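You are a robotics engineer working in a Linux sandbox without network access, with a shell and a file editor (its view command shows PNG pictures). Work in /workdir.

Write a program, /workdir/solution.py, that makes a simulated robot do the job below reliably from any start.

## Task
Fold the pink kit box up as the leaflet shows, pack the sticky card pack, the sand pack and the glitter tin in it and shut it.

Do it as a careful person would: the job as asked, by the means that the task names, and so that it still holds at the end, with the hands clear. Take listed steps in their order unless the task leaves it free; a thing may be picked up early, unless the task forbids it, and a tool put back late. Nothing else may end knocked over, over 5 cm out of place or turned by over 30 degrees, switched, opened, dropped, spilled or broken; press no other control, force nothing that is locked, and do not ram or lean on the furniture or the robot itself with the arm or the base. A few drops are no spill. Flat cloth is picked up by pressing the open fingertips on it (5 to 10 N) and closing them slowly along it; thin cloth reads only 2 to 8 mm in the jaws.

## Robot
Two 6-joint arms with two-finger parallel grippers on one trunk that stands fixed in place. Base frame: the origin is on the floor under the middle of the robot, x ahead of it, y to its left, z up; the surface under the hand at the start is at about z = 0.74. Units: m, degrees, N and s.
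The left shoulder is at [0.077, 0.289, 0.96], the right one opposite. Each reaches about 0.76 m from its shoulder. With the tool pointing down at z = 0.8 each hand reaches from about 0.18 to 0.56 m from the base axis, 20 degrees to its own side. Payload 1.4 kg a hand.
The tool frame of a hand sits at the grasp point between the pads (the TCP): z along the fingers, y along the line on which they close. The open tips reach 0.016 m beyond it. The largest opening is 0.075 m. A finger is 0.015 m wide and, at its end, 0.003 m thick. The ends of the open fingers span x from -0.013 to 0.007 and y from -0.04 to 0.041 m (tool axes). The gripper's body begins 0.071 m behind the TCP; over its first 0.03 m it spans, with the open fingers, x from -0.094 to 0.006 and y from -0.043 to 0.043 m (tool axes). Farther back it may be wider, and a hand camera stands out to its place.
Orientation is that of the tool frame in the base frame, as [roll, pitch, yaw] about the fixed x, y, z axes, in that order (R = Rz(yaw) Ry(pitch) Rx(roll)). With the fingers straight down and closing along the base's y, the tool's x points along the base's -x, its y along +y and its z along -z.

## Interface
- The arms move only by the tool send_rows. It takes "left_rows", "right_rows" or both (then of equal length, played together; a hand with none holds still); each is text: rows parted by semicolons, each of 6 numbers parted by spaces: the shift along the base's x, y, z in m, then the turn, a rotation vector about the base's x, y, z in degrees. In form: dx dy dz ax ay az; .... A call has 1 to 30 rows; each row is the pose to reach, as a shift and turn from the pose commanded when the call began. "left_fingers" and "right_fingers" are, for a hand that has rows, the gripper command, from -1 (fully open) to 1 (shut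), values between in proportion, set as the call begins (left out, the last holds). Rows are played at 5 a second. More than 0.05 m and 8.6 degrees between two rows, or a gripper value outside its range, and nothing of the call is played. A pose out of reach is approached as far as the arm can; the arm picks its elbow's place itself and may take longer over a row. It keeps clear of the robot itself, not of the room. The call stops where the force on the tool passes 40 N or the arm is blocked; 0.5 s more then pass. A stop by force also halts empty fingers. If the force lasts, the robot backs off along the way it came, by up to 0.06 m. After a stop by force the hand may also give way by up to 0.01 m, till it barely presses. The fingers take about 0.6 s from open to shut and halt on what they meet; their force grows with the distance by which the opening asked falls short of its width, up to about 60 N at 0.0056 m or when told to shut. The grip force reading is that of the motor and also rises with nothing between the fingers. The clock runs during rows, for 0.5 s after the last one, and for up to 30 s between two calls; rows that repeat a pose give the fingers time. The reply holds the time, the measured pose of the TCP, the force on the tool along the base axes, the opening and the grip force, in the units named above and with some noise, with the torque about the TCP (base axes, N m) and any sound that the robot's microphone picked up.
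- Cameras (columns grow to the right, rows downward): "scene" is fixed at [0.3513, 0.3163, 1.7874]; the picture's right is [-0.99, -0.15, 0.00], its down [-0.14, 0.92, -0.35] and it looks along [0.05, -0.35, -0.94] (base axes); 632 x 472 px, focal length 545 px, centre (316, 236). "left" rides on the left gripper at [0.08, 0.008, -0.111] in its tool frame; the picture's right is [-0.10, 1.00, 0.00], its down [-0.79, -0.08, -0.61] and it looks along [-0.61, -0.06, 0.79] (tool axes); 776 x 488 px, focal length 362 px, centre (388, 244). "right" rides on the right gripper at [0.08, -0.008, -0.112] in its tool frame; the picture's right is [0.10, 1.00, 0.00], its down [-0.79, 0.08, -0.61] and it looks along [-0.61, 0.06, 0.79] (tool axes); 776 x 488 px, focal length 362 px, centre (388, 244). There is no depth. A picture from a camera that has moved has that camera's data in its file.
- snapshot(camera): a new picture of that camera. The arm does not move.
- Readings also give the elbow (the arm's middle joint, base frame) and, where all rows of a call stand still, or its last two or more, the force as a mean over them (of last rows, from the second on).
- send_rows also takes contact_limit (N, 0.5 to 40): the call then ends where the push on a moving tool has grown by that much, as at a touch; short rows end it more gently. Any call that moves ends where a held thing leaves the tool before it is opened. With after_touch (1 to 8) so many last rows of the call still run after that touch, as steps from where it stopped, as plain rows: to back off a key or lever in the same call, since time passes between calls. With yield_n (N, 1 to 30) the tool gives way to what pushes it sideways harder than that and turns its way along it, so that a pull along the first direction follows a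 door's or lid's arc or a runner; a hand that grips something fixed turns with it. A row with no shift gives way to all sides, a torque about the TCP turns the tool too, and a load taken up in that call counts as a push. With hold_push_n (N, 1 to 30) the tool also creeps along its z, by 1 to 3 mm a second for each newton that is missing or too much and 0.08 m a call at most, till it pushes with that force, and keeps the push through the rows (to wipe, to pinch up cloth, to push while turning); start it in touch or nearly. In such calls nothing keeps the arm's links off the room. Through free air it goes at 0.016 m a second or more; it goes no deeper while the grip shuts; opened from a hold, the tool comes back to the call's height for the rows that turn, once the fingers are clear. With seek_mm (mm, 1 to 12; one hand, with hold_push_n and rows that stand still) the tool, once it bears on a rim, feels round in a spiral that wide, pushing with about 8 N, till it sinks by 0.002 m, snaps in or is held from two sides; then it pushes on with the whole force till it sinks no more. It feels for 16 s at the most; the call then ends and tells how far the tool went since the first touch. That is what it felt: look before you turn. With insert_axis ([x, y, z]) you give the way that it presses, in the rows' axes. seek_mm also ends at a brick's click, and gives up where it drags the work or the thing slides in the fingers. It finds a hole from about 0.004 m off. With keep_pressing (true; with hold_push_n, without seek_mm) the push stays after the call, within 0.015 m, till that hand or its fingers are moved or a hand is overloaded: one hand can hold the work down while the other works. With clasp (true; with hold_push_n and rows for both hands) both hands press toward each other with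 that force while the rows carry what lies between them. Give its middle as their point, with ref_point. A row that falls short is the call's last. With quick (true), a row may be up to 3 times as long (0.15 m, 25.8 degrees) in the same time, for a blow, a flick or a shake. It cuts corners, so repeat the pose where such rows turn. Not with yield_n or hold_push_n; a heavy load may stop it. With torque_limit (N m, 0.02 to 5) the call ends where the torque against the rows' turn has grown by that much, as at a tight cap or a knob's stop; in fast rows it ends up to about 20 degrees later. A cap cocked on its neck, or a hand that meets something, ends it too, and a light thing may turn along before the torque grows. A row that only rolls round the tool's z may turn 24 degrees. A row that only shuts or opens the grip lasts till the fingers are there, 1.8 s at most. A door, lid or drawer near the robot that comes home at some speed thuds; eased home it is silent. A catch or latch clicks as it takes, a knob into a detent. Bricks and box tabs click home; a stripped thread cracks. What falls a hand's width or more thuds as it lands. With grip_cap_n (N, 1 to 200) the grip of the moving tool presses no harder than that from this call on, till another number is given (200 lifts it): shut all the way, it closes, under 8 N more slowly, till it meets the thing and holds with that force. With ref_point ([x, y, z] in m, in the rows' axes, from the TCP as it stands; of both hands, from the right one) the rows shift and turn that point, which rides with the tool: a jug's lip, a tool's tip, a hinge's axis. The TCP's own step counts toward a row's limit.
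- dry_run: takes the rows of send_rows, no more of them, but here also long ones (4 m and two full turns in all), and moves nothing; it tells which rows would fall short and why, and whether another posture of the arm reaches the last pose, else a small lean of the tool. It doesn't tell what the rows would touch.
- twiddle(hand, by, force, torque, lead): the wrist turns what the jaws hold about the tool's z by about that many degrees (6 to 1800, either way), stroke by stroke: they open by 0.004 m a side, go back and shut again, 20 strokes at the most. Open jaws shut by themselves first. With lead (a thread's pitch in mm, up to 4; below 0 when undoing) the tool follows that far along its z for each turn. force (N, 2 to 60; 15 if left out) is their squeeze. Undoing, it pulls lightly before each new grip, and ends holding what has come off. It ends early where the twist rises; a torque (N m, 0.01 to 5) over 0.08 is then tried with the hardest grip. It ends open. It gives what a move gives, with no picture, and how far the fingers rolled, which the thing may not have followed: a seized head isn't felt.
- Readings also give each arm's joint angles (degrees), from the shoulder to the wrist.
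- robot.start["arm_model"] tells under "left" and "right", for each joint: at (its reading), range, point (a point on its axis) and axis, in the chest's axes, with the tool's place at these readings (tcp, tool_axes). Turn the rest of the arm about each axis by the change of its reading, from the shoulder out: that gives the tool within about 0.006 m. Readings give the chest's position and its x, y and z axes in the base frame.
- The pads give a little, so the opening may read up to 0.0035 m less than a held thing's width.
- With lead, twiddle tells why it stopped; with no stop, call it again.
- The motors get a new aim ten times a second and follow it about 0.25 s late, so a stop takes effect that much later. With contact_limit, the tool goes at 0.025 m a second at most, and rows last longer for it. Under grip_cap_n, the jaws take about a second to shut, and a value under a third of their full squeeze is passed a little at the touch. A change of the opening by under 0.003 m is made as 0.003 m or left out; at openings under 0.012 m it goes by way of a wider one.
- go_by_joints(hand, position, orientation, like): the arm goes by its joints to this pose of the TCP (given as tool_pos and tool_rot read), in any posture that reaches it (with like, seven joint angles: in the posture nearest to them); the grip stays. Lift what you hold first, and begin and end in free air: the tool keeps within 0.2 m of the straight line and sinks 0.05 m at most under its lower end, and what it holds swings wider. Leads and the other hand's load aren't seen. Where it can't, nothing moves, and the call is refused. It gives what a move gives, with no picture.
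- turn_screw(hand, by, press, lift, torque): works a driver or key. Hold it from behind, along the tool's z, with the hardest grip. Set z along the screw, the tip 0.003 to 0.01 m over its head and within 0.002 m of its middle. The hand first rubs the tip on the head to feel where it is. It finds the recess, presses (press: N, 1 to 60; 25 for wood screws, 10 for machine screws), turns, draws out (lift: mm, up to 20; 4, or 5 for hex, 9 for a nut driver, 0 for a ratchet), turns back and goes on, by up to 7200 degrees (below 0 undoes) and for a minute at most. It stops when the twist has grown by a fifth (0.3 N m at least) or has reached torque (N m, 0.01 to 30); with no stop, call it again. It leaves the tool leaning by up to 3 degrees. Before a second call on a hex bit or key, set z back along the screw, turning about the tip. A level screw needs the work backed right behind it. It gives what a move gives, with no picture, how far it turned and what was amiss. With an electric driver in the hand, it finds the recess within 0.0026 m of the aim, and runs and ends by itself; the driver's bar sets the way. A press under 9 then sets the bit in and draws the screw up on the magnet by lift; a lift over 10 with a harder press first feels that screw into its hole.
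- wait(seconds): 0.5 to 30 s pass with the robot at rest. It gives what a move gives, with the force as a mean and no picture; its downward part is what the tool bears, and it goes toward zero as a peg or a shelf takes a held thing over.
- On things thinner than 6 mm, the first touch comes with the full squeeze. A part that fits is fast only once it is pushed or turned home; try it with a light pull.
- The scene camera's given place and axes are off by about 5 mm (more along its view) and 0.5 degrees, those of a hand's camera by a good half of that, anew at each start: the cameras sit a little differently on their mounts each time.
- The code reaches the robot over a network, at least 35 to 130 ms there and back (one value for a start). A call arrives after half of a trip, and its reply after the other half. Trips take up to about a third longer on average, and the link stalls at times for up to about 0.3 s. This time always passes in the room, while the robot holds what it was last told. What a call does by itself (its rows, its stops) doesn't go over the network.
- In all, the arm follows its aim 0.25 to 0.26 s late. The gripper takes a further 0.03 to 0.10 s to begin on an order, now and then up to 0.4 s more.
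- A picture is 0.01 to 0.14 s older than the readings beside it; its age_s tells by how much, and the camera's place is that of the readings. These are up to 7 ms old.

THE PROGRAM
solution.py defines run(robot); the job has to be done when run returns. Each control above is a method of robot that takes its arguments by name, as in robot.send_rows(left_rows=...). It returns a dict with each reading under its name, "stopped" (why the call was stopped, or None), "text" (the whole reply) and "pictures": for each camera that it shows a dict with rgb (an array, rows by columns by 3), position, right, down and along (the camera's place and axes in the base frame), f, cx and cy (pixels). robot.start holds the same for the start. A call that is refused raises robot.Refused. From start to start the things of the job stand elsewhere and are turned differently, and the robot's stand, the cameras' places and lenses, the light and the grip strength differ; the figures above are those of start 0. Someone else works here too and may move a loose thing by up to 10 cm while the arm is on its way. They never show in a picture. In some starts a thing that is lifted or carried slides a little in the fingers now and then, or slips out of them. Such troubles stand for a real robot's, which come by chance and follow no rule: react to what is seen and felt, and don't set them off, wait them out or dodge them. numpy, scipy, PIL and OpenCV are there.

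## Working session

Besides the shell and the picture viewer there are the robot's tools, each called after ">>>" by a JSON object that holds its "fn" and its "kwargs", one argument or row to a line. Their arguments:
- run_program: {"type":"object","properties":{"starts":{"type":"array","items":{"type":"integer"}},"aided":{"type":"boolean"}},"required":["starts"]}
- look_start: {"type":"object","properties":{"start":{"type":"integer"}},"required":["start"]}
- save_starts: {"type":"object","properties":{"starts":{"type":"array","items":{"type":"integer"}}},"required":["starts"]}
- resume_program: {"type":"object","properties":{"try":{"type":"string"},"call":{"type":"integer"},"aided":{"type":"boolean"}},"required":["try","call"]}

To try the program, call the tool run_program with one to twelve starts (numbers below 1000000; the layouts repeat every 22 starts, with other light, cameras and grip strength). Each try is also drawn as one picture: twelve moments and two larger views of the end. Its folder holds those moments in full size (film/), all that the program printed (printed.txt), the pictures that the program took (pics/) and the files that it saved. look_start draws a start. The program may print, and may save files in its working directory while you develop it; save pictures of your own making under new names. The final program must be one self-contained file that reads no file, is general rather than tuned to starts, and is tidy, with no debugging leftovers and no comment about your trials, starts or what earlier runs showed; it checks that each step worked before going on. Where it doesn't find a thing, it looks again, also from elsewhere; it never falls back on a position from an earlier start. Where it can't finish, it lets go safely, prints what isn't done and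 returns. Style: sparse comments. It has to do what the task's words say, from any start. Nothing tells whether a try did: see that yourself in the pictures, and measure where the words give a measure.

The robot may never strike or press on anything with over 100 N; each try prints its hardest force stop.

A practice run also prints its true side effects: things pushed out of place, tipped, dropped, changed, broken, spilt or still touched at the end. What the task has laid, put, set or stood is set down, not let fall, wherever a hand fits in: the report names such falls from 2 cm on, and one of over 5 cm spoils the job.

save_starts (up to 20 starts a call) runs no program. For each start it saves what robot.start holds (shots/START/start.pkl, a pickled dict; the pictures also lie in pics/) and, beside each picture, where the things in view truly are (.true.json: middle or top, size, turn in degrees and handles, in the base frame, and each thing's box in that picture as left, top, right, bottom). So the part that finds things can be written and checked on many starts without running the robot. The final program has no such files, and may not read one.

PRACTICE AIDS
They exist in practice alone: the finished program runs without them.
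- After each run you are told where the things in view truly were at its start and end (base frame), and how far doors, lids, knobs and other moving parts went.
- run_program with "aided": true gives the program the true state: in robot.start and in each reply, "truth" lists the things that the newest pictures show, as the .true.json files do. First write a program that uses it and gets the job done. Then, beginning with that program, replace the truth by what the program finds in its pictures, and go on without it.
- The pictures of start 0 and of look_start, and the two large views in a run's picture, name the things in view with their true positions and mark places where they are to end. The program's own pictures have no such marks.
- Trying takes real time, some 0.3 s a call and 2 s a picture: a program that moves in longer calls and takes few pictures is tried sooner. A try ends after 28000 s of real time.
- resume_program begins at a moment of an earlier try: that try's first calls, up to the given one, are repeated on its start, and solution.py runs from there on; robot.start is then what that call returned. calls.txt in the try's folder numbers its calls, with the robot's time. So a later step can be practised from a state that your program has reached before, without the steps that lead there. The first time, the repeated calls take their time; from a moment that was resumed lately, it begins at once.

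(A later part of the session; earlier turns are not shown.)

```bash
cd /workdir; cat model.py poses.py feas.py dev.py mock.py o.sh film.py
```

```text
from core import *

# The blank, in mm: x across, y from the front wall to the lid, z from the middle of the card.
CARD = 2.4
UP = np.array([0, 0, 1.])
HAND = {-1: 'left ', 1: 'right '}


def mirrored(half):
    return half + [(-x, y) for x, y in half[::-1]]


def blank():
    """For each panel: its parent, a point on its crease, the way that it extends, and its outline."""
    panels = {
        'base': (None, (0, 0), (0, 1), mirrored([(76.5, -69), (76.5, 69)])),
        'front wall': ('base', (0, -69), (0, -1), mirrored([(77.5, -114), (77.5, -69)])),
        'wall top': ('front wall', (0, -114), (0, -1), mirrored([(73.5, -121), (73.5, -114)])),
        'inner wall': ('wall top', (0, -121), (0, -1),
                       mirrored([(22, -163.4), (25, -166.4), (57, -166.4), (60, -163.4), (70.6, -163.4), (73.5, -121)])),
        'back wall': ('base', (0, 69), (0, 1), mirrored([(76.5, 69), (76.5, 114)])),
        'lid': ('back wall', (0, 114), (0, 1), mirrored([(72.2, 114), (72.2, 242)])),
        'lid flap': ('lid', (0, 242), (0, 1), mirrored([(66.8, 242), (55.4, 277.8)]))}
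    for s, name in HAND.items():
        for panel, parent, crease, way, outline in (
                ('side', 'base', (76.5, 0), (1, 0), [(76.5, -66), (121.1, -66), (121.1, 66), (76.5, 66)]),
                ('front ear', name + 'side', (100, -66), (0, -1),
                 [(79.5, -66), (79.5, -124.1), (109.2, -124.1), (119.3, -103.8), (119.3, -66)]),
                ('back ear', name + 'side', (100, 66), (0, 1),
                 [(119.3, 66), (119.3, 97.8), (109.2, 117.6), (79.5, 117.6), (79.5, 66)]),
                ('lid wing', 'lid', (72.2, 178), (1, 0),
                 [(72.2, 119), (78, 120.6), (85.8, 125.3), (93.8, 134.1), (101.7, 146.2), (108.7, 160.3),
                  (108.7, 220.3), (72.2, 234.5)])):
            panels[name + panel] = (parent, (s * crease[0], crease[1]), (s * way[0], way[1]),
                                    [(s * x, y) for x, y in outline[::s]])
    return {name: (parent, np.r_[crease, 0.], np.r_[way, 0.], np.c_[outline, np.zeros(len(outline))])
            for name, (parent, crease, way, outline) in panels.items()}


PANELS = blank()


class Box:
    """The pose of the box and the angles of its creases."""

    def __init__(self, centre, R, angles=None):
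        self.centre, self.R = np.array(centre, float), R
        self.angles = dict(dict.fromkeys(PANELS, 0.), **(angles or {}))

    @staticmethod
    def lying(x, y, yaw, angles=None):
        return Box([x, y, TABLE + CARD / 2000], rot_z(yaw), angles)

    def yaw(self):
        return atan2(self.R[1, 0], self.R[0, 0])

    def bent(self, angles):
        return Box(self.centre, self.R, dict(self.angles, **angles))

    def tipped(self, panel, angle):
        """The box turned up about the crease of a panel that stays where it is."""
        crease, way = PANELS[panel][1:3]
        R = self.R @ turn(np.cross(UP, way) * angle)
        return Box(self.centre + (self.R - R) @ crease / 1000, R, dict(self.angles, **{panel: self.angles[panel] + angle}))

    def place(self, panel):
        parent, crease, way, _ = PANELS[panel]
        if parent is None:
            return self.centre, self.R
        p, R = self.place(parent)
        folded = R @ turn(np.cross(way, UP) * self.angles[panel])
        return p + (R - folded) @ crease / 1000, folded

    def at(self, point, panel='base'):
        p, R = self.place(panel)
        return p + np.asarray(point, float) @ R.T / 1000

    def local(self, p):
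        return (p - self.centre) @ self.R * 1000

    def aim(self, point, axes, panel='base', force=ZERO, tip=TIP):
        return Aim(self.at(point, panel), self.place(panel)[1] @ axes, self.R @ np.array(force, float), tip)
from model import *
X,Y=np.eye(3)[:2]
def on_side(box,s,a=None,y=0,lean=20,r=22,force=ZERO):
    """fingers astride side s, pointing towards +y by lean"""
    n=HAND[s]+'side';box=box if a is None else box.bent({n:a})
    return box.aim((s*(76.5+r),y,0),frame([-s*cos(lean),sin(lean),0],-Y*np.sign(lean)),n,force)
def ear_push(box,s,e,a,lean=42,r=40,off=5):
    """e=-1 front, +1 back"""
    n=HAND[s]+('front ear' if e<0 else 'back ear');p=box.bent({n:a}).at((s*(76.5+21),e*(66+r),-off),n)
    return Aim(p,box.R@frame([0,-e*sin(lean),-cos(lean)],e*Y))
def hook(box,phi,gap=None,tilt=None,xs=1,fw=90,r=35,x=0):
    b=box.bent({'front wall':fw,'wall top':phi/2,'inner wall':phi/2})
    I=box.local(b.at((x,-121-r,-1.2),'inner wall'));O=np.array([x,-70.2,22])
    t=np.clip(atan2(*(I-O)[:0:-1]),0,60) if tilt is None else tilt
    g=(I[1]-O[1])/cos(t) if gap is None else gap
    R=frame([0,sin(t),-cos(t)],X*xs)
    return box.aim(I,R,tip=TIP+[0,np.sign(R[1,1]+R[2,1])*g/2000,0]),g,t
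def on_panel(box,n,a=None,u=0,lean=20,r=22,force=ZERO,xs=None):
    """fingers astride panel n; lean>0 points along cross(UP,way); the camera is on the lower side unless xs=-1"""
    _,c,way,_=PANELS[n];t=np.cross(UP,way);box=box if a is None else box.bent({n:a})
    return box.aim(c+way*r+t*u,frame(-way*cos(lean)+t*sin(lean),-t*np.sign(lean)*(xs or 1)),n,force)
from model import *
np.set_printoptions(precision=2,suppress=True,linewidth=200)
def ring(c,r,ax):
    a=np.arange(8)*45;u=np.eye(3)[(ax+1)%3];v=np.eye(3)[(ax+2)%3]
    return [np.array(c)+r*(cos(t)*u+sin(t)*v) for t in a]
def handpts(g,hand):
    P=[]
    for s in (1,-1):
        P+=[(7,s*(g/2+11),-22),(7,s*(g/2+24),-52),(7,s*(g/2+24),-70),(-60,s*(g/2+10),-55),(-94,s*43,-71),(6,s*43,-71),(-94,s*43,-101),(6,s*43,-101)]
    P+=ring((-44,0,-101),30,2)+ring((-44,0,-150),32,2)+ring((-44,0,-195),35,2)
    y=8*SIDE[hand]
    P+=[(x,y+dy,z) for x,z in [(64,-124),(97,-99),(111,-117),(78,-142)] for dy in (-22,22)]+[(20,0,-128),(45,0,-128)]
    return np.array(P,float)/1000
def body(hand,a,g=0):
    p,R=a.tcp(),a.R;q=inverse(hand,p,R);H=p+handpts(g,hand)@R.T
    if q is None: return H,np.zeros((1,3))+9
    P=chain(hand,q)[0];t=np.linspace(0,1,7)[:,None]
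    return H,np.vstack([P[2]+(P[3]-P[2])*t,P[4]])
def check(hand,a,g=0):
    H,A=body(hand,a,g);m=margin(hand,a.tcp(),a.R)
    table=min(H[:,2].min()-TABLE,A[:,2].min()-.04-TABLE)*1000
    plate=min(np.max(np.c_[H[:,0]-.16,H[:,2]-.90],1).min(),np.max(np.c_[A[:,0]-.16,A[:,2]-.90],1).min()-.04)*1000
    return m,table,plate
def apart(a,b,ga=0,gb=0):
    from scipy.spatial.distance import cdist
    H1,A1=body('left',a,ga);H2,A2=body('right',b,gb)
    return min(cdist(H1,H2).min()-.01,cdist(H1,A2).min()-.04,cdist(A1,H2).min()-.04,cdist(A1,A2).min()-.08)*1000
def worst(L): return np.array([check(*x) for x in L]).min(0)
def fingerpts(g):
    P=[]
    for z in np.r_[15:-70:-5]:
        lo=np.interp(z,[-71,-55,9,15],[-94,-60,-13,-5]);t=np.interp(z,[-52,-22,14],[24,11,3])
        for x in np.linspace(lo,7,int((7-lo)/6)+2):
            for y in np.linspace(0,t,int(t/6)+2):
                if y in (0,t) or x in (lo,7): P+=[(x,g/2+y,z),(x,-g/2-y,z)]
    P+=[(x,y,-71) for x in np.linspace(-94,6,11) for y in np.linspace(-43,43,10)]
    return np.array(P)/1000
def gaps(box,a,g,hand='left',under=12):
    H=a.tcp()+np.vstack([fingerpts(g),handpts(g,hand)])@a.R.T;out={}
    for n,(par,cr,way,O) in PANELS.items():
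        p,R=box.place(n);Q=(H-p)@R*1000
        import cv2
        V=cv2.convexHull(O[:,:2].astype('f4'))[:,0];E=np.roll(V,-1,0)-V;N=np.c_[E[:,1],-E[:,0]];N/=np.linalg.norm(N,axis=1)[:,None]
        d=(Q[:,:2]@N.T-(V*N).sum(1)).max(1);z=abs(Q[:,2])-1.2
        m=np.hypot(d.clip(0),z.clip(0)).min()
        if m<under: out[''.join(w[0] for w in n.split())]=round(float(m))
    return out
import pickle,sys,cv2,hashlib,os
from poses import *
np.set_printoptions(precision=1,suppress=True,linewidth=200)
def quiet(): sys.stdout=open('out.txt','w',buffering=1)
def truth(b): return {t['name'].replace('pink kit box ',''):t for t in b.last.get('truth',[])}
def truebox(b):
    T=truth(b);t=T['pink kit box'];A=[(0,0)];W=[t['centre'][:2]]
    for n in ('back wall','front wall','left side','right side'):
        if n in T: A.append(PANELS[n][1][:2]);W.append(T[n]['pivot'][:2])
    A=np.array(A)/1000;W=np.array(W);yaw=t['yaw']
    return Box.lying(*(W-A@rot_z(yaw)[:2,:2].T).mean(0),yaw,{n:T[n]['now'] for n in PANELS if 'now' in T.get(n,{})})
def ang(b): return ' '.join('%s=%.0f'%(''.join(w[0] for w in n.split()),t['now']) for n,t in sorted(truth(b).items()) if abs(t.get('now',0))>1.5)
def now(b,n): return truth(b).get(n,{}).get('now',np.nan)
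def st(b,box,arm=None,m=''):
    t=truth(b).get('pink kit box');s=''
    if t: s='box %s %.0f %g'%(box.local(np.array(t['centre'])).round().astype(int),wrap(t['yaw']-box.yaw()),t['tilt'])
    if arm: s='e%s F%s g%.1f '%((box.R.T@(arm.pose()[0]-arm.aim.p)*1000).round().astype(int),(box.R.T@arm.force()).round().astype(int),arm.gap())+s
    snd=[l for l in b.last['text'].split('\n') if 'sound' in l or 'click' in l or 'heard' in l]
    print('#%d'%getattr(b.robot,'n',0),m,s,ang(b),*snd)
def snap(b,c):
    r=b.robot.snapshot(camera=c)
    if r.get('truth'): b.last=dict(b.last,truth=r['truth'])
    return r['pictures'][c]
def home(a): a.go(Aim([.25,.5*SIDE[a.hand],.98],DOWN,point=ZERO))
def pad(sign,gap=75): return TIP+[0,sign*gap/2000,0]
def key(r): return hashlib.md5(str((r['time'],list(r['left_tool_pos']),list(r['right_tool_pos']))).encode()).hexdigest()[:12]
class Tap:
    save=True
    def __init__(s,robot,b,n=0): s.robot=robot;s.b=b;s.Refused=robot.Refused;s.start=robot.start;s.n=n
    def __getattr__(s,name):
        def call(**kw):
            r=getattr(s.robot,name)(**kw);s.n+=1
            if s.save and 'left_tool_pos' in r and name!='dry_run':
                pickle.dump(({h:{k:v for k,v in a.__dict__.items() if k!='bot'} for h,a in s.b.arms.items()},dict(s.b.memo,truth=r.get('truth'),at=np.r_[r['left_tool_pos'],r['right_tool_pos']]),s.n),open('/workdir/tmp/st/%d_%s.pkl'%(s.n,key(r)),'wb'))
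            return r
        return call
def begin(robot,call,name=None):
    quiet();b=Bot(robot);b.memo={}
    if name:
        d=pickle.load(open('/workdir/tmp/%s.pkl'%name,'rb'))
        for h,a in b.arms.items(): a.error=d['x'][h];a.cov=d['P'][h];a.resume();a.command=d['cmd'][h]
    else:
        import glob
        C=[pickle.load(open(f,'rb')) for f in sorted(glob.glob('/workdir/tmp/st/%d_*.pkl'%call),key=os.path.getmtime)[::-1]]
        d,b.memo,call=min(C,key=lambda c:np.linalg.norm(c[1]['at']-np.r_[robot.start['left_tool_pos'],robot.start['right_tool_pos']]) if 'at' in c[1] else .002+round(sum(np.linalg.norm(c[0][h]['command'][0]-robot.start[h+'_tool_pos']) for h in SIDE)/.03))
        for h,a in b.arms.items(): a.__dict__.update(d[h])
    b.robot=Tap(robot,b,call);return b,b.arms['left'],b.arms['right']
def wait(b,t): b.last=b.robot.wait(seconds=t)
def back(a,mm): return a.moved(-a.R[:,2]*mm/1000)
def lifted(a,mm): return a.moved(UP*mm/1000)
import sys,glob,os,pickle,re,runpy;sys.path.insert(0,'/workdir')
from dev import *
import dev,feas
call=int(re.search(r'begin\(robot,(\d+)',open('/workdir/solution.py').read()).group(1))
d,memo,_=pickle.load(open(max(glob.glob('/workdir/tmp/st/%d_*.pkl'%call),key=os.path.getmtime),'rb'))
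class M:
    Refused=Exception
    def __init__(s): s.c={h:d[h]['command'] for h in SIDE};s.start=s.r();s.w=[]
    def r(s):
        o=dict(time=0,text='',stopped=None,truth=memo.get('truth',[]),pictures={k:None for k in('scene','left','right')})
        for h,(p,R) in s.c.items(): o.update({h+'_tool_pos':p,h+'_tool_rot':Rot.from_matrix(R).as_euler('xyz',degrees=True),h+'_joint angles':np.insert(inverse(h,p,R),2,0),h+'_finger_gap':.002,h+'_gripper_force':0})
        return o
    def send_rows(s,**k):
        rows={h:np.array([x.split() for x in k[h+'_rows'].split(';')],float) for h in SIDE if h+'_rows' in k};c0=dict(s.c);w=[]
        for i in range(len(list(rows.values())[0])):
            for h in rows: s.c[h]=(c0[h][0]+rows[h][i,:3],turn(rows[h][i,3:])@c0[h][1])
            A={h:Aim(*s.c[h],point=ZERO) for h in SIDE};w+=[[*feas.check(h,A[h]),feas.apart(A['left'],A['right'])] for h in rows]
        w=np.min(w,0)
        if w[0]<8 or w[1]<0 or w[2]<15 or w[3]<10: print('MOCK',list(rows),w.round(),[f.lineno for f in __import__('traceback').extract_stack() if 'steps' in f.filename or 'solution' in f.filename],file=sys.stderr)
        return s.r()
    def wait(s,**k): return s.r()
    snapshot=wait
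dev.Tap.save=False;os.chdir('/workdir/tmp')
runpy.run_path('/workdir/solution.py')['run'](M());print('mock ok',file=sys.stderr)
#!/bin/bash
R=$(ls -d /workdir/runs/* | tail -1); echo $R; cat $R/out.txt | cut -c1-${1:-250}; grep -A30 Traceback $R/printed.txt | tail -6
grep SAVED $R/out.txt | while read a n t; do echo -n "$n: "; grep -E " $t s| $t " $R/calls.txt | cut -c1-60 | tail -1; done
import cv2,numpy as np,sys,glob
R=sorted(glob.glob('/workdir/runs/*'))[-1] if sys.argv[1]=='-' else glob.glob('/workdir/runs/%s*'%sys.argv[1])[0]
F=sorted(glob.glob(R+'/film/*.png'));idx=[int(i) for i in sys.argv[2].split(',')]
x0,y0,x1,y1=[float(v) for v in sys.argv[3].split(',')] if len(sys.argv)>3 else (.15,.25,.75,.9)
out=[]
for i in idx:
    x=cv2.imread(F[i]);h,w=x.shape[:2];x=x[int(h*y0):int(h*y1),int(w*x0):int(w*x1)];k=(1500/min(3,len(idx)) if len(idx)>1 else 800)/x.shape[1]
    x=cv2.resize(x,None,fx=k,fy=k,interpolation=cv2.INTER_CUBIC);cv2.putText(x,F[i].split('/')[-1],(5,20),0,.6,(0,255,255),2);out.append(x)
while len(out)>3 and len(out)%3: out.append(out[0]*0)
cv2.imwrite('/workdir/tmp/a.png',np.vstack([np.hstack(out[i:i+3]) for i in range(0,len(out),3)]))
```

```bash
cd /workdir; cat steps.py
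```

```text
from dev import *
def land(b,box,arm,at,R,pt=TIP,gap=None,high=60,go=True):
    at=np.array(at,float);A=lambda v,f=ZERO:box.aim(v,R,force=f,tip=pt)
    (arm.go if go else arm.move)(A(at+UP*high));arm.move(A(at+UP*5),grip=gap);arm.settle()
    arm.move(A(at-UP*3.5),step=.003)
    for i in range(3):
        p=box.local(arm.pose()[0])
        if p[2]-box.local(arm.aim.p)[2]>1.6: break
        arm.move(arm.aim.moved(-UP*.002))
    return np.array([at[0],at[1],p[2]+.3])
def hold(b,box,arm,at,away,tilt=30,press=22,gap=75,high=70):
    away=np.array([*away,0.]);R=frame(-away*sin(tilt)-UP*cos(tilt),away)
    p=land(b,box,arm,[*at,1.2],R,gap=gap,high=high);arm.move(box.aim(p,R,force=-UP*press));return arm.aim
def against(b,arm,holder,aims,step=.04,share=.6,grip=None):
    rows=[];hrows=[];base=holder.aim
    for end in aims:
        for a in arm.aim.towards(end,step):
            rows+=arm.plan([a],1)[-1:];f=-a.force*share;f[2]=base.force[2]
            hrows+=holder.plan([base.moved(force=f)],1)[-1:]
    return b.play({arm:rows,holder:hrows},{arm:grip})
def drag(b,box,arm,goal,at=(0,0),x=(0,-1,0),press=9,tilt=0):
    x=np.array(x,float);R=frame(-x*sin(tilt)-UP*cos(tilt),x);p=land(b,box,arm,[*at,1.2],R,gap=75)
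    a0=box.aim(p,R,force=-UP*press);a1=goal.aim(p,R,force=-UP*press);d=a1.p-a0.p;t=wrap(goal.yaw()-box.yaw())
    n=np.hypot(np.linalg.norm(d),np.radians(t)*.04);f=d/n*.6*press;tq=UP*np.radians(t)*.04/n*.6*press*.04
    arm.move(a0,Aim(a0.p,a0.R,a0.force+f,torque=tq),Aim(a1.p,a1.R,a1.force+f,torque=tq),step=.012);st(b,goal,arm,'dragged')
    arm.move(a1.moved(),a1.moved(UP*.07))
def lever(b,box,arm,holder,s,peak=22,push=8):
    out=s*X;T=lambda t:frame(-out*sin(t)-UP*cos(t),-Y);R=T(8);pt=pad(np.sign(R[:,1]@out));length=197.5
    A=lambda v,f=ZERO,t=8:box.aim(v,T(t),force=f,tip=pt);edge=out*121.1-UP*1.2
    z=land(b,box,arm,edge+out*7,R,pt,75)[2];edge[2]=z
    arm.move(A(edge+out*7-UP*.3),A(edge-out*8-UP*.3),step=.003);e=box.local(arm.pose()[0]);st(b,box,arm,'z %.1f touch %s'%(z,e));e[2]=z
    arm.aim=A(e,-out*3);arm.wanted=arm.solve(arm.aim)
    def at(a,n=push):
        along=out*cos(a)+UP*sin(a);normal=UP*cos(a)-out*sin(a)
        return A(e+(along-out)*length,-along*n+normal*min(1,a/20),np.interp(a,[12,peak],[8,4]))
    against(b,arm,holder,[at(0)],share=.4)
    path=np.r_[np.cumsum([2,2,3,4,5]),np.arange(24,np.radians(peak)*length,8),np.radians(peak)*length]/length*57.3
    against(b,arm,holder,map(at,path),share=.4);wait(b,2);st(b,box,arm,'peak')
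    against(b,arm,holder,[at(12),at(10,0).moved(),A(e+out*20+UP*35)],step=.015,share=.4);st(b,box,arm,'off')
def first_side(b,box,W,H,s,tilt=33):
    A=HAND[-s]+'side';B=HAND[s]+'side'
    def under(a,r,t=40):
        R=frame([-s*sin(t),0,-cos(t)],-Y)
        return box.aim(np.array([-s*76.5,0,0])+np.array([s*cos(a),0,sin(a)])*r,R,tip=pad(np.sign(R[0,1]*s)))
    W.move(under(8,222),under(1,215),under(1,182),step=.02);st(b,box,W,'under')
    W.move(*[under(a,178) for a in (10,20,tilt-3)],step=.02);st(b,box,W,tilt)
    up=box.tipped(A,tilt);W.move(on_side(up,s,12,lean=10),step=.012,grip=0);wait(b,1.5);st(b,box,W,'grip')
    H.move(H.aim.moved(),back(H.aim,70));home(H);st(b,box,W,'free')
    W.move(*[on_side(box.tipped(A,tilt*(1-t)),s,12+76*t) for t in np.linspace(0,1,6)[1:]],step=.02);st(b,box,W,'down')
def overfold(b,box,W,s,a0,peak=150,**k):
    W.move(*[on_side(box,s,a,force=-UP*3,**k) for a in np.linspace(a0,peak,8)]);wait(b,3);st(b,box,W,'peak')
    W.move(*[on_side(box,s,a,**k) for a in np.linspace(peak,88,5)])
def release(b,box,W,gap=25):
    W.grip(gap);W.move(back(W.aim,60));st(b,box,W,'released')
def take(b,box,arm,aim,go=True,gap=30):
    arm.move(*([] if go else [lifted(back(aim,35),25)]),back(aim,35),grip=gap) if not go else (arm.go(lifted(back(aim,35),25)),arm.move(back(aim,35),grip=gap));arm.move(aim,step=.02);arm.settle();arm.grip(0);st(b,box,arm,'taken')
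def pry1(b,box,arm,s,peak=45,press=16,squeeze=12,lean=0,xs=-1,y=0):
    out=s*X;G=58
    def A(t,z=0,f=0,gap=G):
        R=turn(np.cross(out,UP)*t)@frame([0,sin(lean),-cos(lean)],Y*xs)
        return box.aim(out*71+Y*y+UP*(1.2+z),R,force=-UP*f,tip=pad(-np.sign(R[:,1]@out),gap+3))
    arm.go(A(-3.5,60));arm.move(A(-3.5,6),grip=G);arm.settle();arm.move(A(-3.5,-3),step=.003);st(b,box,arm,'down')
    z=box.local(arm.pose()[0])[2]-1.2
    arm.move(A(-3.5,z,press));st(b,box,arm,'press %.1f'%z)
    arm.move(A(-3.5,z,press,48.6),grip=0,grip_cap_n=squeeze);arm.grip(0);st(b,box,arm,'squeeze %s'%b.last[arm.hand+'_gripper_force'])
    for t0,t1 in ((0,10),(15,25),(30,peak)):
        arm.move(*[A(t,z,press,48.6) for t in np.arange(t0,t1+1,2.5)]);st(b,box,arm,'%d %s'%(t1,b.last[arm.hand+'_gripper_force']))
    wait(b,2);arm.move(A(25,z,press,48.6));st(b,box,arm,'back');arm.move(A(25,z,4,60),grip=60,grip_cap_n=200);arm.move(A(10,60));st(b,box,arm,'off')
def between(a,b,t):
    return Box.lying(*(a.centre+(b.centre-a.centre)*t)[:2],a.yaw()+wrap(b.yaw()-a.yaw())*t,a.angles)
def carry(b,box,arm,goal,pose):
    n=int(max(abs(wrap(goal.yaw()-box.yaw()))/6,np.linalg.norm(goal.centre-box.centre)/.02))+1
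    arm.move(*[lifted(pose(between(box,goal,t)),4) for t in np.linspace(0,1,n+1)],pose(goal));arm.settle();st(b,goal,arm,'carried');return goal
def ear(b,box,arm,s,e,peak=162,a0=-11):
    P=lambda a,**k:ear_push(box,s,e,a,**k)
    arm.move(lifted(P(a0,off=14),50),grip=0);arm.move(P(a0,off=14))
    arm.move(*[P(a) for a in np.arange(a0,90,10)],P(90));st(b,box,arm,90)
    arm.move(*[P(a) for a in np.arange(100,peak,10)],P(peak));wait(b,2.5);st(b,box,arm,peak)
    arm.move(*[P(a) for a in (135,115,95,75)],lifted(P(75),50));st(b,box,arm,'ear done')
def holdside(b,box,arm,s,y,lean,go=False,press=8):
    take(b,box,arm,on_side(box,s,88,y=y,lean=lean),go=go);arm.move(on_side(box,s,88,y=y,lean=lean,force=-UP*press))
def letgo(b,box,arm):
    arm.move(arm.aim.moved());release(b,box,arm)
def front_up(b,box,W,H,xs=1,t=57):
    R=frame([0,sin(t),-cos(t)],X*xs);held=H.aim;up=np.sign(R[2,1])
    P=lambda a,r,f=0:box.aim(box.local(box.bent({'front wall':a}).at((0,-69-r,-1.2),'front wall')),R,force=f*np.array([0,sin(a),cos(a)]),tip=TIP+[0,up*.003,0])
    S=lambda y,z:box.aim((0,y,z),R)
    W.go(S(-200,70));H.move(lifted(held.moved(),40),step=.02);st(b,box,H,'lifted')
    W.move(S(-195,8),grip=0);W.settle();W.move(S(-150,8));st(b,box,W,'under')
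    H.move(held.moved(),held,step=.01);st(b,box,H,'lowered')
    W.move(*[P(a,78,min(4,a/6)) for a in np.arange(15,91,15)],step=.02);st(b,box,W,'front up')
def rolling(box,phi,xs=1,r=26,gap=None,M=.3):
    wt=min(phi*.6,90);iw=phi-wt;bx=box.bent({'front wall':90,'wall top':wt,'inner wall':iw})
    I=box.local(bx.at((0,-121-r,-1.2),'inner wall'));zo=min(26,I[2])
    t=np.clip(atan2(I[2]-zo,I[1]+70.2),0,57);g=min((I[1]+70.2)/cos(t) if phi>60 else 99,phi*.75) if gap is None else gap
    R=frame([0,sin(t),-cos(t)],X*xs);Fi=M*1000/(r+7*(phi<130));Fo=max(0,(M*1000-Fi*(r+7*cos(iw)+45*cos(phi)))/26)
    return box.aim(I,R,force=[0,Fi*cos(phi)+Fo*.7,-Fi*sin(phi)],tip=TIP+[0,np.sign(R[1,1]+R[2,1])*(g/2+np.interp(phi,[20,60],[3,0]))/1000,0]),g
def roll_in(b,box,W,xs=1):
    for phi in np.arange(0,181,15):
        a,g=rolling(box,phi,xs);W.move(a,grip=g if phi<180 else 0,step=.006,grip_cap_n=40 if phi==180 else 200);st(b,box,W,'%d %.0f %.0f'%(phi,g,b.last[W.hand+'_gripper_force']))
def on_front(box,x=0,z=24,xs=1,force=ZERO,lean=0):
    return box.aim((x,-65.5,z),frame([-xs*sin(lean)*0+sin(lean),0,-cos(lean)],X*xs),force=force)
def prebend(b,box,W,a=28):
    P=lambda t,f=2:on_front(box.tipped('back wall',t),force=-UP*f)
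    W.move(*[P(t) for t in np.linspace(0,a,6)]);wait(b,2);st(b,box,W,'tipped');W.move(*[P(t,0) for t in np.linspace(a,0,6)])
def carry(b,box,arm,goal,pose,lift=14):
    n=int(max(abs(wrap(goal.yaw()-box.yaw()))/6,np.linalg.norm(goal.centre-box.centre)/.02))+1
    arm.move(*[lifted(pose(between(box,goal,t)),lift) for t in np.linspace(0,1,n+1)]);arm.settle();arm.move(pose(goal));st(b,goal,arm,'carried');return goal
def flapfold(b,box,arm,n,peak,u,lean,r=20,a0=36,gap=34,xs=None):
    flat=box.bent({'back wall':0,'lid':0});P=lambda a,bx=flat,**k:on_panel(bx,n,a,u,lean,r,xs=xs,**k)
    a=P(a0);p=box.at(box.bent({}).local(box.centre)+PANELS[n][1]+PANELS[n][2]*r+np.cross(UP,PANELS[n][2])*u,n)
    up=p[2]-flat.at(PANELS[n][1])[2];low=Aim(p-UP*.007,a.R,point=pad(np.sign(-a.R[2,1]),gap));low.p[2]=max(low.p[2],TABLE+.004)
    out=low.moved(box.R@PANELS[n][2]*.026)
    arm.go(lifted(out,60));arm.move(out,grip=gap);arm.settle();arm.move(low,step=.01);st(b,box,arm,'low %.0f'%(up*1000))
    arm.move(a.moved(UP*up*.5),grip=0,step=.005);arm.grip(0);st(b,box,arm,'grip')
    arm.move(*[P(t,force=-UP*3) for t in np.linspace(a0,peak,8)]);wait(b,3);st(b,box,arm,'peak')
    arm.move(*[P(t) for t in np.linspace(peak,.65*(peak-12),5)]);release(b,box,arm)
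def prebend(b,box,W,H,a=32,xs=1,t=55):
    R=rot_z(-15)@frame([0,-sin(t),-cos(t)],X*xs);held=W.aim.moved();up=np.sign(R[2,1])
    P=lambda a,r=190,f=0:box.aim(box.local(box.bent({'back wall':a}).at((0,69+r,-1.2),'back wall')),R,force=f*np.array([0,-sin(a),cos(a)]),tip=TIP+[0,up*.003,0])
    S=lambda y,z:box.aim((0,y,z),R)
    H.go(S(305,70));W.move(lifted(held,35),step=.02);st(b,box,W,'lifted')
    H.move(S(300,8),grip=0);H.settle();H.move(S(255,8));st(b,box,H,'under')
    W.move(held,held.moved(force=-UP*6),step=.01)
    H.move(*[P(v,f=1.5) for v in np.linspace(8,a,4)],step=.02);wait(b,2);st(b,box,H,'bent')
    H.move(*[P(v) for v in np.linspace(a,6,4)],S(305,22),S(305,70));st(b,box,H,'off');W.move(held)
import feas
def pack(b,box,arm,name,width,slot,cam):
    t=truth(b)[name];p=np.array([*t['centre'][:2],TABLE+.004]);best=[]
    for yaw in (np.arange(0,360,15) if 'tin' in name else t['yaw']+np.array([0,180])):
        for lx in (20,):
          for ly in (0,8):
            for sx in(1,):
              for sy in (1,-1):
                R=rot_z(yaw)@rot_y(sx*lx)@rot_x(sy*ly)@frame(-UP,X);a=Aim(p+UP*width*sin(ly)/2000,R)
                best.append((min(feas.worst([(arm.hand,a),(arm.hand,lifted(a,60))])[0],20)-lx*.3-ly*.6,sx*lx,a))
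    _,lx,a=max(best,key=lambda v:v[0]);print(name,_,lx)
    arm.go(lifted(a,60));arm.move(lifted(a,25),grip=width+16);arm.settle();arm.move(a,step=.012);arm.grip(0,grip_cap_n=12);arm.grip(0);arm.move(lifted(a,60));st(b,box,arm,'picked')
    g=box.aim((*slot,5.2),rot_z(cam)@rot_y(lx)@frame(-UP,X));arm.go(lifted(g,80));arm.move(lifted(g,48));arm.settle();arm.move(lifted(g,8),step=.02);arm.settle();arm.move(lifted(g,-1),step=.004)
    arm.grip(width+6,grip_cap_n=200);arm.move(lifted(g,80));print(box.local(np.array(truth(b)[name]['centre'])),truth(b)[name]['yaw']-box.yaw());home(arm)
def on_lid(box,bw,lid,d=108,f=2.5,down=0,x=0):
    psi=bw+lid;t=np.interp(psi,[100,165],[55,20]);R=rot_z(-25*t/55)@frame([0,-sin(t),-cos(t)],X-UP*.25)
    p=box.local(box.bent({'back wall':bw,'lid':lid}).at((x,114+d,-1.2),'lid'))
    return box.aim(p,R,force=f*np.array([0,-sin(psi),cos(psi)])-UP*down,tip=TIP+[0,np.sign(R[2,1])*np.interp(psi,[110,150],[.003,-.001]),0])
def raise_lid(b,box,W,H):
    grip=box.aim((48,-65.5,26),frame([-sin(42),0,-cos(42)],X));take(b,box,W,grip);W.move(grip.moved(force=-UP*6))
    a=on_lid(box,0,0);S=lambda y,z:box.aim((0,y,z),box.R.T@a.R)
    H.go(S(270,70));H.move(S(265,6),grip=0);H.settle();H.move(S(232,5),step=.01);st(b,box,H,'under')
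    for seg in ([(15,3),(30,8),(45,12)],[(60,14),(75,16),(88,18)],[(88,28)]):
        H.move(*[on_lid(box,*v,f=2 if v[0]<88 else 2.6,down=v[1]>20) for v in seg],step=.02);st(b,box,H,seg[-1])
    W.move(W.aim.moved(),grip=24);W.move(lifted(back(W.aim,42),8),step=.02);st(b,box,H,'W out');W.move(W.aim.moved(box.R@(-Y*.1)))
def edge_hold(box,t=30,f=ZERO,z=0):
    return box.aim((0,-69,45.5+z),frame([0,sin(t),-cos(t)],-Y),force=f,tip=np.array([.001,0,.016]))
def raise_lid(b,box,W,H):
    grip=box.aim((0,-65.5,24),frame([-sin(10),0,-cos(10)],X));take(b,box,W,grip);W.move(grip.moved(force=-UP*6))
    a=on_lid(box,0,0);S=lambda y,z:box.aim((0,y,z),box.R.T@a.R)
    H.go(S(270,70));H.move(S(265,6),grip=0);H.settle();H.move(S(232,5),step=.01);st(b,box,H,'under')
    for seg in ([(15,3),(30,8),(45,12)],[(60,14),(75,16),(88,14)],[(70,8),(50,5)]):
        H.move(*[on_lid(box,*v,f=2 if v[0]!=50 else 0) for v in seg],step=.02);st(b,box,H,seg[-1])
    W.move(W.aim.moved(),grip=24);W.move(back(W.aim,50),step=.02);st(b,box,H,'W out')
def back_up(b,box,W,H):
    held=W.aim.moved();a=on_lid(box,0,0);S=lambda y,z:box.aim((0,y,z),box.R.T@a.R)
    H.go(S(305,70));W.move(lifted(held,35),step=.02)
    H.move(S(300,8),grip=0);H.settle();H.move(S(255,8));st(b,box,H,'under')
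    W.move(held,held.moved(force=-UP*6),step=.01)
    for seg in ([(12,8),(30,13),(45,14)],[(60,15),(75,16),(90,18)],[(70,10),(45,2)]):
        H.move(*[on_lid(box,*v,d=143,f=1.6 if v[1]>2 else 0) for v in seg],step=.025);st(b,box,H,seg[-1])
    H.move(back(H.aim,50));W.move(held);st(b,box,H,'off')
def front(box,xs=1,l=10,force=ZERO): return box.aim((0,-65.5,24),frame([-xs*sin(l),0,-cos(l)],X*xs),force=force)
def wing(box,s,a,lean=65,y=204,r=23): return on_panel(box,HAND[s]+'lid wing',a,s*(y-178),-s*lean,r)
def wingfold(b,box,H,s,peak=152):
    P=lambda a:wing(box,s,a);H.go(back(P(0),50));H.move(back(P(0),35),grip=26);H.move(P(0),step=.02);H.settle();H.grip(0);st(b,box,H,'wing')
    H.move(*[P(a) for a in np.linspace(0,peak,11)[1:]]);wait(b,2);st(b,box,H,'peak')
    H.move(*[P(a) for a in np.linspace(peak,86,5)]);H.grip(22);H.move(back(H.aim,55));st(b,box,H,'off')
def tuckfold(b,box,H,peak=130,lean=15):
    bw=box.angles['back wall'];P=lambda w,a:on_panel(box.bent({'back wall':w}),'lid flap',a,0,lean,18)
    H.go(back(P(bw,0),50));H.move(back(P(bw,0),35),grip=26);H.move(P(bw,0),step=.02);H.settle();H.grip(0);st(b,box,H,'flap')
    H.move(*[P(np.interp(a,[0,90],[bw,12]),a) for a in np.linspace(0,peak,11)[1:]]);wait(b,2);st(b,box,H,'peak')
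    H.move(*[P(w,a) for w,a in np.linspace((12,peak),(28,.65*(peak-12)),5)]);H.grip(22);H.move(back(H.aim,55));st(b,box,H,'off')
def wing(box,s,a,lean=68,y=204,r=24): return on_panel(box,HAND[s]+'lid wing',a,s*(y-178),-s*lean,r)
def wingfold(b,box,H,s,peak=152,a0=20):
    P=lambda a:wing(box,s,a);H.go(back(P(a0),45));H.move(back(P(a0),35),grip=32);H.move(P(a0),step=.02);H.settle();H.grip(0);st(b,box,H,'wing')
    H.move(*[P(a) for a in np.linspace(a0,peak,11)[1:]]);wait(b,2);st(b,box,H,'peak')
    H.move(*[P(a) for a in np.linspace(peak,86,5)]);H.grip(22);H.move(back(H.aim,45));st(b,box,H,'off')
def horn(box,z=0,f=ZERO,y=-66,t=30):
    return box.aim((0,y,46.7+z),frame([0,sin(t),-cos(t)],X),force=f,tip=np.array([.001,.006,.016]))
def on_lid(box,bw,lid,d=108,f=2.5,down=0,x=0):
    psi=bw+lid;t=np.interp(psi,[100,165],[55,25]);R=rot_z(-25*t/55)@frame([0,-sin(t),-cos(t)],X)
    p=box.local(box.bent({'back wall':bw,'lid':lid}).at((x,114+d,-1.2),'lid'))
    return box.aim(p,R,force=f*np.array([0,-sin(psi),cos(psi)])-UP*down,tip=TIP+[0,np.sign(R[2,1])*np.interp(psi,[110,150],[.003,-.001]),0])
def shut(b,box,W,H,bw0):
    H.go(back(on_lid(box,bw0-12,0,110,0),50));H.move(on_lid(box,bw0-12,0,110,0),grip=0)
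    H.move(*[on_lid(box,*v,d=110,f=2) for v in ((bw0+10,8),(60,12),(80,14),(90,16),(70,8),(50,4))]);st(b,box,H,'raised')
    W.move(W.aim.moved(),grip=24);W.move(back(W.aim,50));W.move(horn(box,30),grip=6);W.move(horn(box,6));W.settle();W.move(horn(box,-1),step=.003);st(b,box,W,'edge')
    W.move(horn(box,f=[0,3,-20]));st(b,box,W,'press')
    H.move(*[on_lid(box,*v,d=98) for v in ((70,10),(90,14))])
    for l in (30,45,55,62,68,74,80):
        H.move(on_lid(box,90,l,98,f=3),step=.015);st(b,box,H,l)
    W.move(horn(box),horn(box,8,y=-90),horn(box,40,y=-130));st(b,box,H,'free')
    H.move(on_lid(box,90,90,98,f=5),step=.005);st(b,box,H,90)
    H.move(on_lid(box,90,90,98,f=20));wait(b,3);st(b,box,H,'pressed')
    H.move(on_lid(box,90,90,98,f=0),lifted(H.aim,70),step=.015);st(b,box,H,'off');home(H);home(W);wait(b,10);snap(b,'scene');st(b,box,H,'end')
def resync(b,arm):
    h=arm.hand;b.last=b.robot.go_by_joints(hand=h,position=list(np.array(b.last[h+'_tool_pos'])+[0,0,.01]),orientation=list(b.last[h+'_tool_rot']),like=list(b.last[h+'_joint angles']))
def wipe(box,u,gap,t=8,f=0):
    """anvil finger behind the lid, its tip u mm from the flap's crease"""
    R=frame([0,-cos(t),-sin(t)],X);a=box.aim((0,242-u,-2),R,'lid',tip=TIP+[0,-np.sign(R[2,1])*gap/2000,0]);a.force=box.place('lid')[1]@(-Y*f);return a
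def flatten(b,box,W,H,gap=11):
    H.move(lifted(H.aim,40));H.move(lifted(wipe(box,-40,30),60),wipe(box,-40,30),grip=30);H.move(wipe(box,-8,30));H.settle();st(b,box,H,'before')
    for u,f in ((5,6),(15,10),(25,8),(36,4)): against(b,H,W,[wipe(box,u,30,f=f)],step=.005);st(b,box,H,u)
    H.move(wipe(box,38,gap,t=0),grip=gap);H.grip(gap);wait(b,2);st(b,box,H,'flat')
    H.move(wipe(box,38,40,t=0),grip=40);H.move(wipe(box,-40,40));W.move(W.aim.moved(force=-UP*6));st(b,box,H,'off')
def shut(b,box,W,H,bw0,bw=87):
    held=front(box,l=25);a=on_lid(box,0,0);S=lambda y,z:box.aim((0,y,z),box.R.T@a.R)
    H.move(S(275,70),grip=0);W.move(lifted(held,30),step=.02)
    H.move(S(270,8));H.settle();H.move(S(228,8));W.move(held,held.moved(force=-UP*6),step=.01)
    H.move(*[on_lid(box,*v,d=112,f=2) for v in ((12,8),(30,12),(60,14),(80,14),(91,16))]);wait(b,2);H.move(*[on_lid(box,*v,d=112,f=0) for v in ((70,8),(52,4))]);st(b,box,H,'raised')
    W.move(W.aim.moved(),grip=24);W.move(back(W.aim,50));W.move(edge_hold(box,z=30),grip=75);W.move(edge_hold(box,z=6));W.settle();W.move(edge_hold(box,z=-1),step=.003)
    W.move(edge_hold(box,f=[0,3,-18]));st(b,box,W,'press')
    H.move(*[on_lid(box,*v,d=98) for v in ((70,10),(90,14))])
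    for l in (30,48):
        H.move(on_lid(box,90,l,98,f=3),step=.015);st(b,box,H,l)
    W.move(edge_hold(box),W.aim.moved(box.R@(-Y*.05+UP*.015)));st(b,box,W,'free')
    for l in (62,70,76,82):
        H.move(on_lid(box,bw,l,98,f=3),step=.015);st(b,box,H,l)
    H.move(on_lid(box,90,90,98,f=4),step=.005);st(b,box,H,90)
    H.move(on_lid(box,90,90,98,f=14));wait(b,3);st(b,box,H,'pressed')
    H.move(on_lid(box,90,90,98,f=0),lifted(H.aim,70),step=.015);st(b,box,H,'off');wait(b,10);st(b,box,H,'end')
def tuckfold(b,box,H,peak=150,lean=15,low=4):
    bw=box.angles['back wall']
    def P(w,a,M=0):
        p=on_panel(box.bent({'back wall':w}),'lid flap',a,0,lean,19);p.torque=box.R@X*M;return p
    H.go(back(P(bw,0),50));H.move(back(P(bw,0),35),grip=26);H.move(P(bw,0),step=.02);H.settle();H.grip(0);st(b,box,H,'flap')
    H.move(*[P(np.interp(a,[0,90],[bw,low]),a,.3) for a in np.linspace(0,peak,11)[1:]]);wait(b,2);st(b,box,H,'peak')
    H.move(*[P(w,a) for w,a in np.linspace((low,peak),(22,.65*(peak-12)),5)]);H.grip(22);H.move(back(H.aim,55));st(b,box,H,'off')
def over(box,bw,a,f=0,off=0,r=26):
    t=np.interp(a+bw,[100,170],[45,12]);R=frame([0,-sin(t),-cos(t)],X);g=a+bw
    p=box.local(box.bent({'back wall':bw,'lid':0,'lid flap':a}).at((0,242+r,-1.2-off),'lid flap'))
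    return box.aim(p,R,force=f*np.array([0,-sin(g),cos(g)-.3]),tip=TIP+[0,np.sign(R[2,1])*.002,.001])
def flatten(b,box,W,H,peak=170):
    bw=box.angles['back wall'];H.move(lifted(over(box,bw,86,off=20),50),grip=0);H.move(over(box,bw,86,off=20),over(box,bw,86,off=6));H.settle();st(b,box,H,'before')
    for seg in ([(bw,88,1),(bw/2,92,4),(0,98,8)],[(0,115,10),(0,130,10)],[(0,150,10),(0,peak,10)]):
        against(b,H,W,[over(box,*v) for v in seg],step=.008);st(b,box,H,seg[-1])
    wait(b,2);st(b,box,H,'flat')
    against(b,H,W,[over(box,*v) for v in ((0,150,6),(0,125,4),(8,105,1),(bw,95,0,15))],step=.012);H.move(back(H.aim,40));st(b,box,H,'off')
def rim(box,z=0,f=ZERO,y=-65,t=45,g=10):
    return box.aim((0,y,47+z),frame([0,sin(t),-cos(t)],X),force=f,tip=np.array([.001,-g/2000,.016]))
def span(box,bw,lid,f=5,fwd=0,down=0,d=None,G=66):
    """front finger on the lid, rear finger behind the back wall"""
    psi=bw+lid;e=180-psi;t=min(e+7,56);R=rot_z(-20*np.interp(psi,[100,140],[1,0]))@frame([0,-sin(t),-cos(t)],X)
    d=np.interp(e,[0,25,50],[64.5,61,62]) if d is None else d
    p=box.local(box.bent({'back wall':bw,'lid':lid}).at((0,114+d,-1.2),'lid'))
    a=box.aim(p,R,force=f*np.array([0,-sin(psi),cos(psi)])-UP*down-Y*fwd,tip=np.array([.001,G/2000+.0015,.016]))
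    a.torque=box.R@np.cross(R@np.array([0,-G/1000,0]),-Y*fwd);return a
def tuck(box,bw,lid,a,r=24,f=0,off=0,t=55):
    bx=box.bent({'back wall':bw,'lid':lid,'lid flap':a});p=box.local(bx.at((0,242+r,-1.2-off),'lid flap'))
    return box.aim(p,frame([0,sin(t),-cos(t)],X),force=f*unit([0,1,-.12]),tip=np.array([.001,0,.016]))
def both(b,A,B,pairs,step=.006):
    ra=[];rb=[]
    for a,c in pairs:
        n=max(len(A.aim.towards(a,step)),len(B.aim.towards(c,step)))
        for arm,end,rows in ((A,a,ra),(B,c,rb)):
            s=arm.aim;p=s.tcp()+s.R@end.point;v=turn_of(end.R@s.R.T)
            for t in np.arange(1,n+1)/n: rows+=arm.plan([Aim(p+(end.p-p)*t,turn(v*t)@s.R,s.force+(end.force-s.force)*t,end.point,s.torque+(end.torque-s.torque)*t)],1)[-1:]
    return b.play({A:ra,B:rb})
def again_up(b,box,W,H):
    bw0=box.angles['back wall'];P=lambda *v,f=2:on_lid(box,*v,d=112,f=f)
    H.move(lifted(H.aim,40));H.move(lifted(back(P(bw0-14,0,f=0),60),90),grip=0);H.move(back(P(bw0-14,0,f=0),60),P(bw0-14,0,f=0))
    H.move(*[P(*v) for v in ((bw0+10,8),(60,12),(80,14),(91,22))]);wait(b,3);st(b,box,H,'up');H.move(P(70,8),P(40,2,f=0));H.move(back(H.aim,40));st(b,box,H,'raised')
def shut(b,box,W,H,a0=67):
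    bw0=box.angles['back wall']
    W.go(rim(box,40),grip=10);W.move(rim(box,6));W.settle();W.move(rim(box,-1),step=.003);W.move(rim(box,f=[0,5,-20]));st(b,box,W,'press')
    H.move(back(span(box,bw0-8,0,0),50),grip=66);H.move(span(box,bw0-8,0,0))
    for seg in ([(60,8),(75,12),(90,16)],[(90,32),(90,54)]): H.move(*[span(box,*v,f=4,down=2) for v in seg],step=.012);st(b,box,H,seg[-1])
    W.move(rim(box),rim(box,10),rim(box,14,y=-95),step=.015);st(b,box,W,'free');H.move(span(box,88,65,f=4,down=2),step=.008);H.settle();st(b,box,H,'low')
    W.move(tuck(box,88,65,a0,off=22),grip=0);W.move(tuck(box,88,65,a0,off=4));W.settle();st(b,box,W,'at')
    for l,a,f in ((66,a0+5,8),(67,90,12),(68,108,12),(74,108,12),(80,106,12),(83,104,12)):
        both(b,W,H,[(tuck(box,88,l,a,f=f),span(box,88,l,fwd=f*.8))]);st(b,box,W,(l,a));st(b,box,H,'   H')
    both(b,W,H,[(tuck(box,88,83,90,off=8),span(box,88,83,f=8))]);W.move(back(W.aim,40));st(b,box,W,'out')
    H.move(span(box,88,92,f=14),step=.004);wait(b,1);st(b,box,H,'down')
    H.move(span(box,88,92,f=0));H.move(H.aim.moved(box.R@Y*.008),grip=75);H.move(lifted(H.aim,60),step=.015);st(b,box,H,'off');wait(b,10);st(b,box,H,'end')
def stop(box,y=0,fwd=0,G=66,t=45):
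    return box.aim((0,70.2+y,34),frame([0,-sin(t),-cos(t)],X),force=[0,-fwd,0],tip=np.array([.001,-G/2000,.016]))
def vee(box,psi,u,f=0,bw=86,G=42,rel=33,up=0):
    """lower fingertip u mm beyond the flap's crease, the upper one on the lid"""
    bx=box.bent({'back wall':bw,'lid':psi-bw});R=frame([0,-sin(rel),cos(rel)],X)
    a=bx.aim((0,242+u,G*sin(rel)-1.2-up),R,'lid',tip=np.array([.001,G/2000,.016]));a.force=f*unit(box.at((0,70,40))-a.p);return a
def shut(b,box,W,H,a0=67):
    bw0=box.angles['back wall']
    W.go(rim(box,40),grip=10);W.move(rim(box,6));W.settle();W.move(rim(box,-1),step=.003);W.move(rim(box,f=[0,5,-20]));st(b,box,W,'press')
    H.move(back(span(box,bw0-8,0,0),50),grip=66);H.move(span(box,bw0-8,0,0))
    H.move(*[span(box,*v,f=4,down=1) for v in ((60,8),(75,12),(90,16),(90,32),(90,45))],step=.012);H.move(stop(box,0,2).moved(force=box.R@[0,-2,-4]),step=.008);st(b,box,H,'stop')
    W.move(rim(box),rim(box,10),rim(box,14,y=-105),step=.015);st(b,box,W,'free')
    W.move(lifted(vee(box,135,24,bw=90).moved(box.R@Y*-.07),0),lifted(vee(box,135,22,bw=90),10),grip=42);W.move(vee(box,135,22,bw=90),vee(box,155,20,bw=89),step=.01);W.settle();st(b,box,W,'vee')
    for psi,u,f in ((155,8,4),(155,-2,12),(156,-14,18),(163,-14,18),(170,-14,18)):
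        both(b,W,H,[(vee(box,psi,u,f),stop(box,0,f*.85))]);st(b,box,W,(psi,u));st(b,box,H,'   H')
    both(b,W,H,[(vee(box,171,0,8),stop(box,0,7)),(vee(box,171,14,0),stop(box,0,2))]);st(b,box,W,'out')
    P=lambda z,f:box.aim((0,-32,46.2+z),frame(-UP,X),force=-UP*f,tip=np.array([.001,-.0225,.016]))
    W.move(P(14,3),P(0,10),P(0,16),step=.005);wait(b,1);st(b,box,W,'down')
    H.move(stop(box,12),back(stop(box,12),50));W.move(P(0,0),P(60,0),step=.015);st(b,box,W,'off');wait(b,10);st(b,box,H,'end')
```

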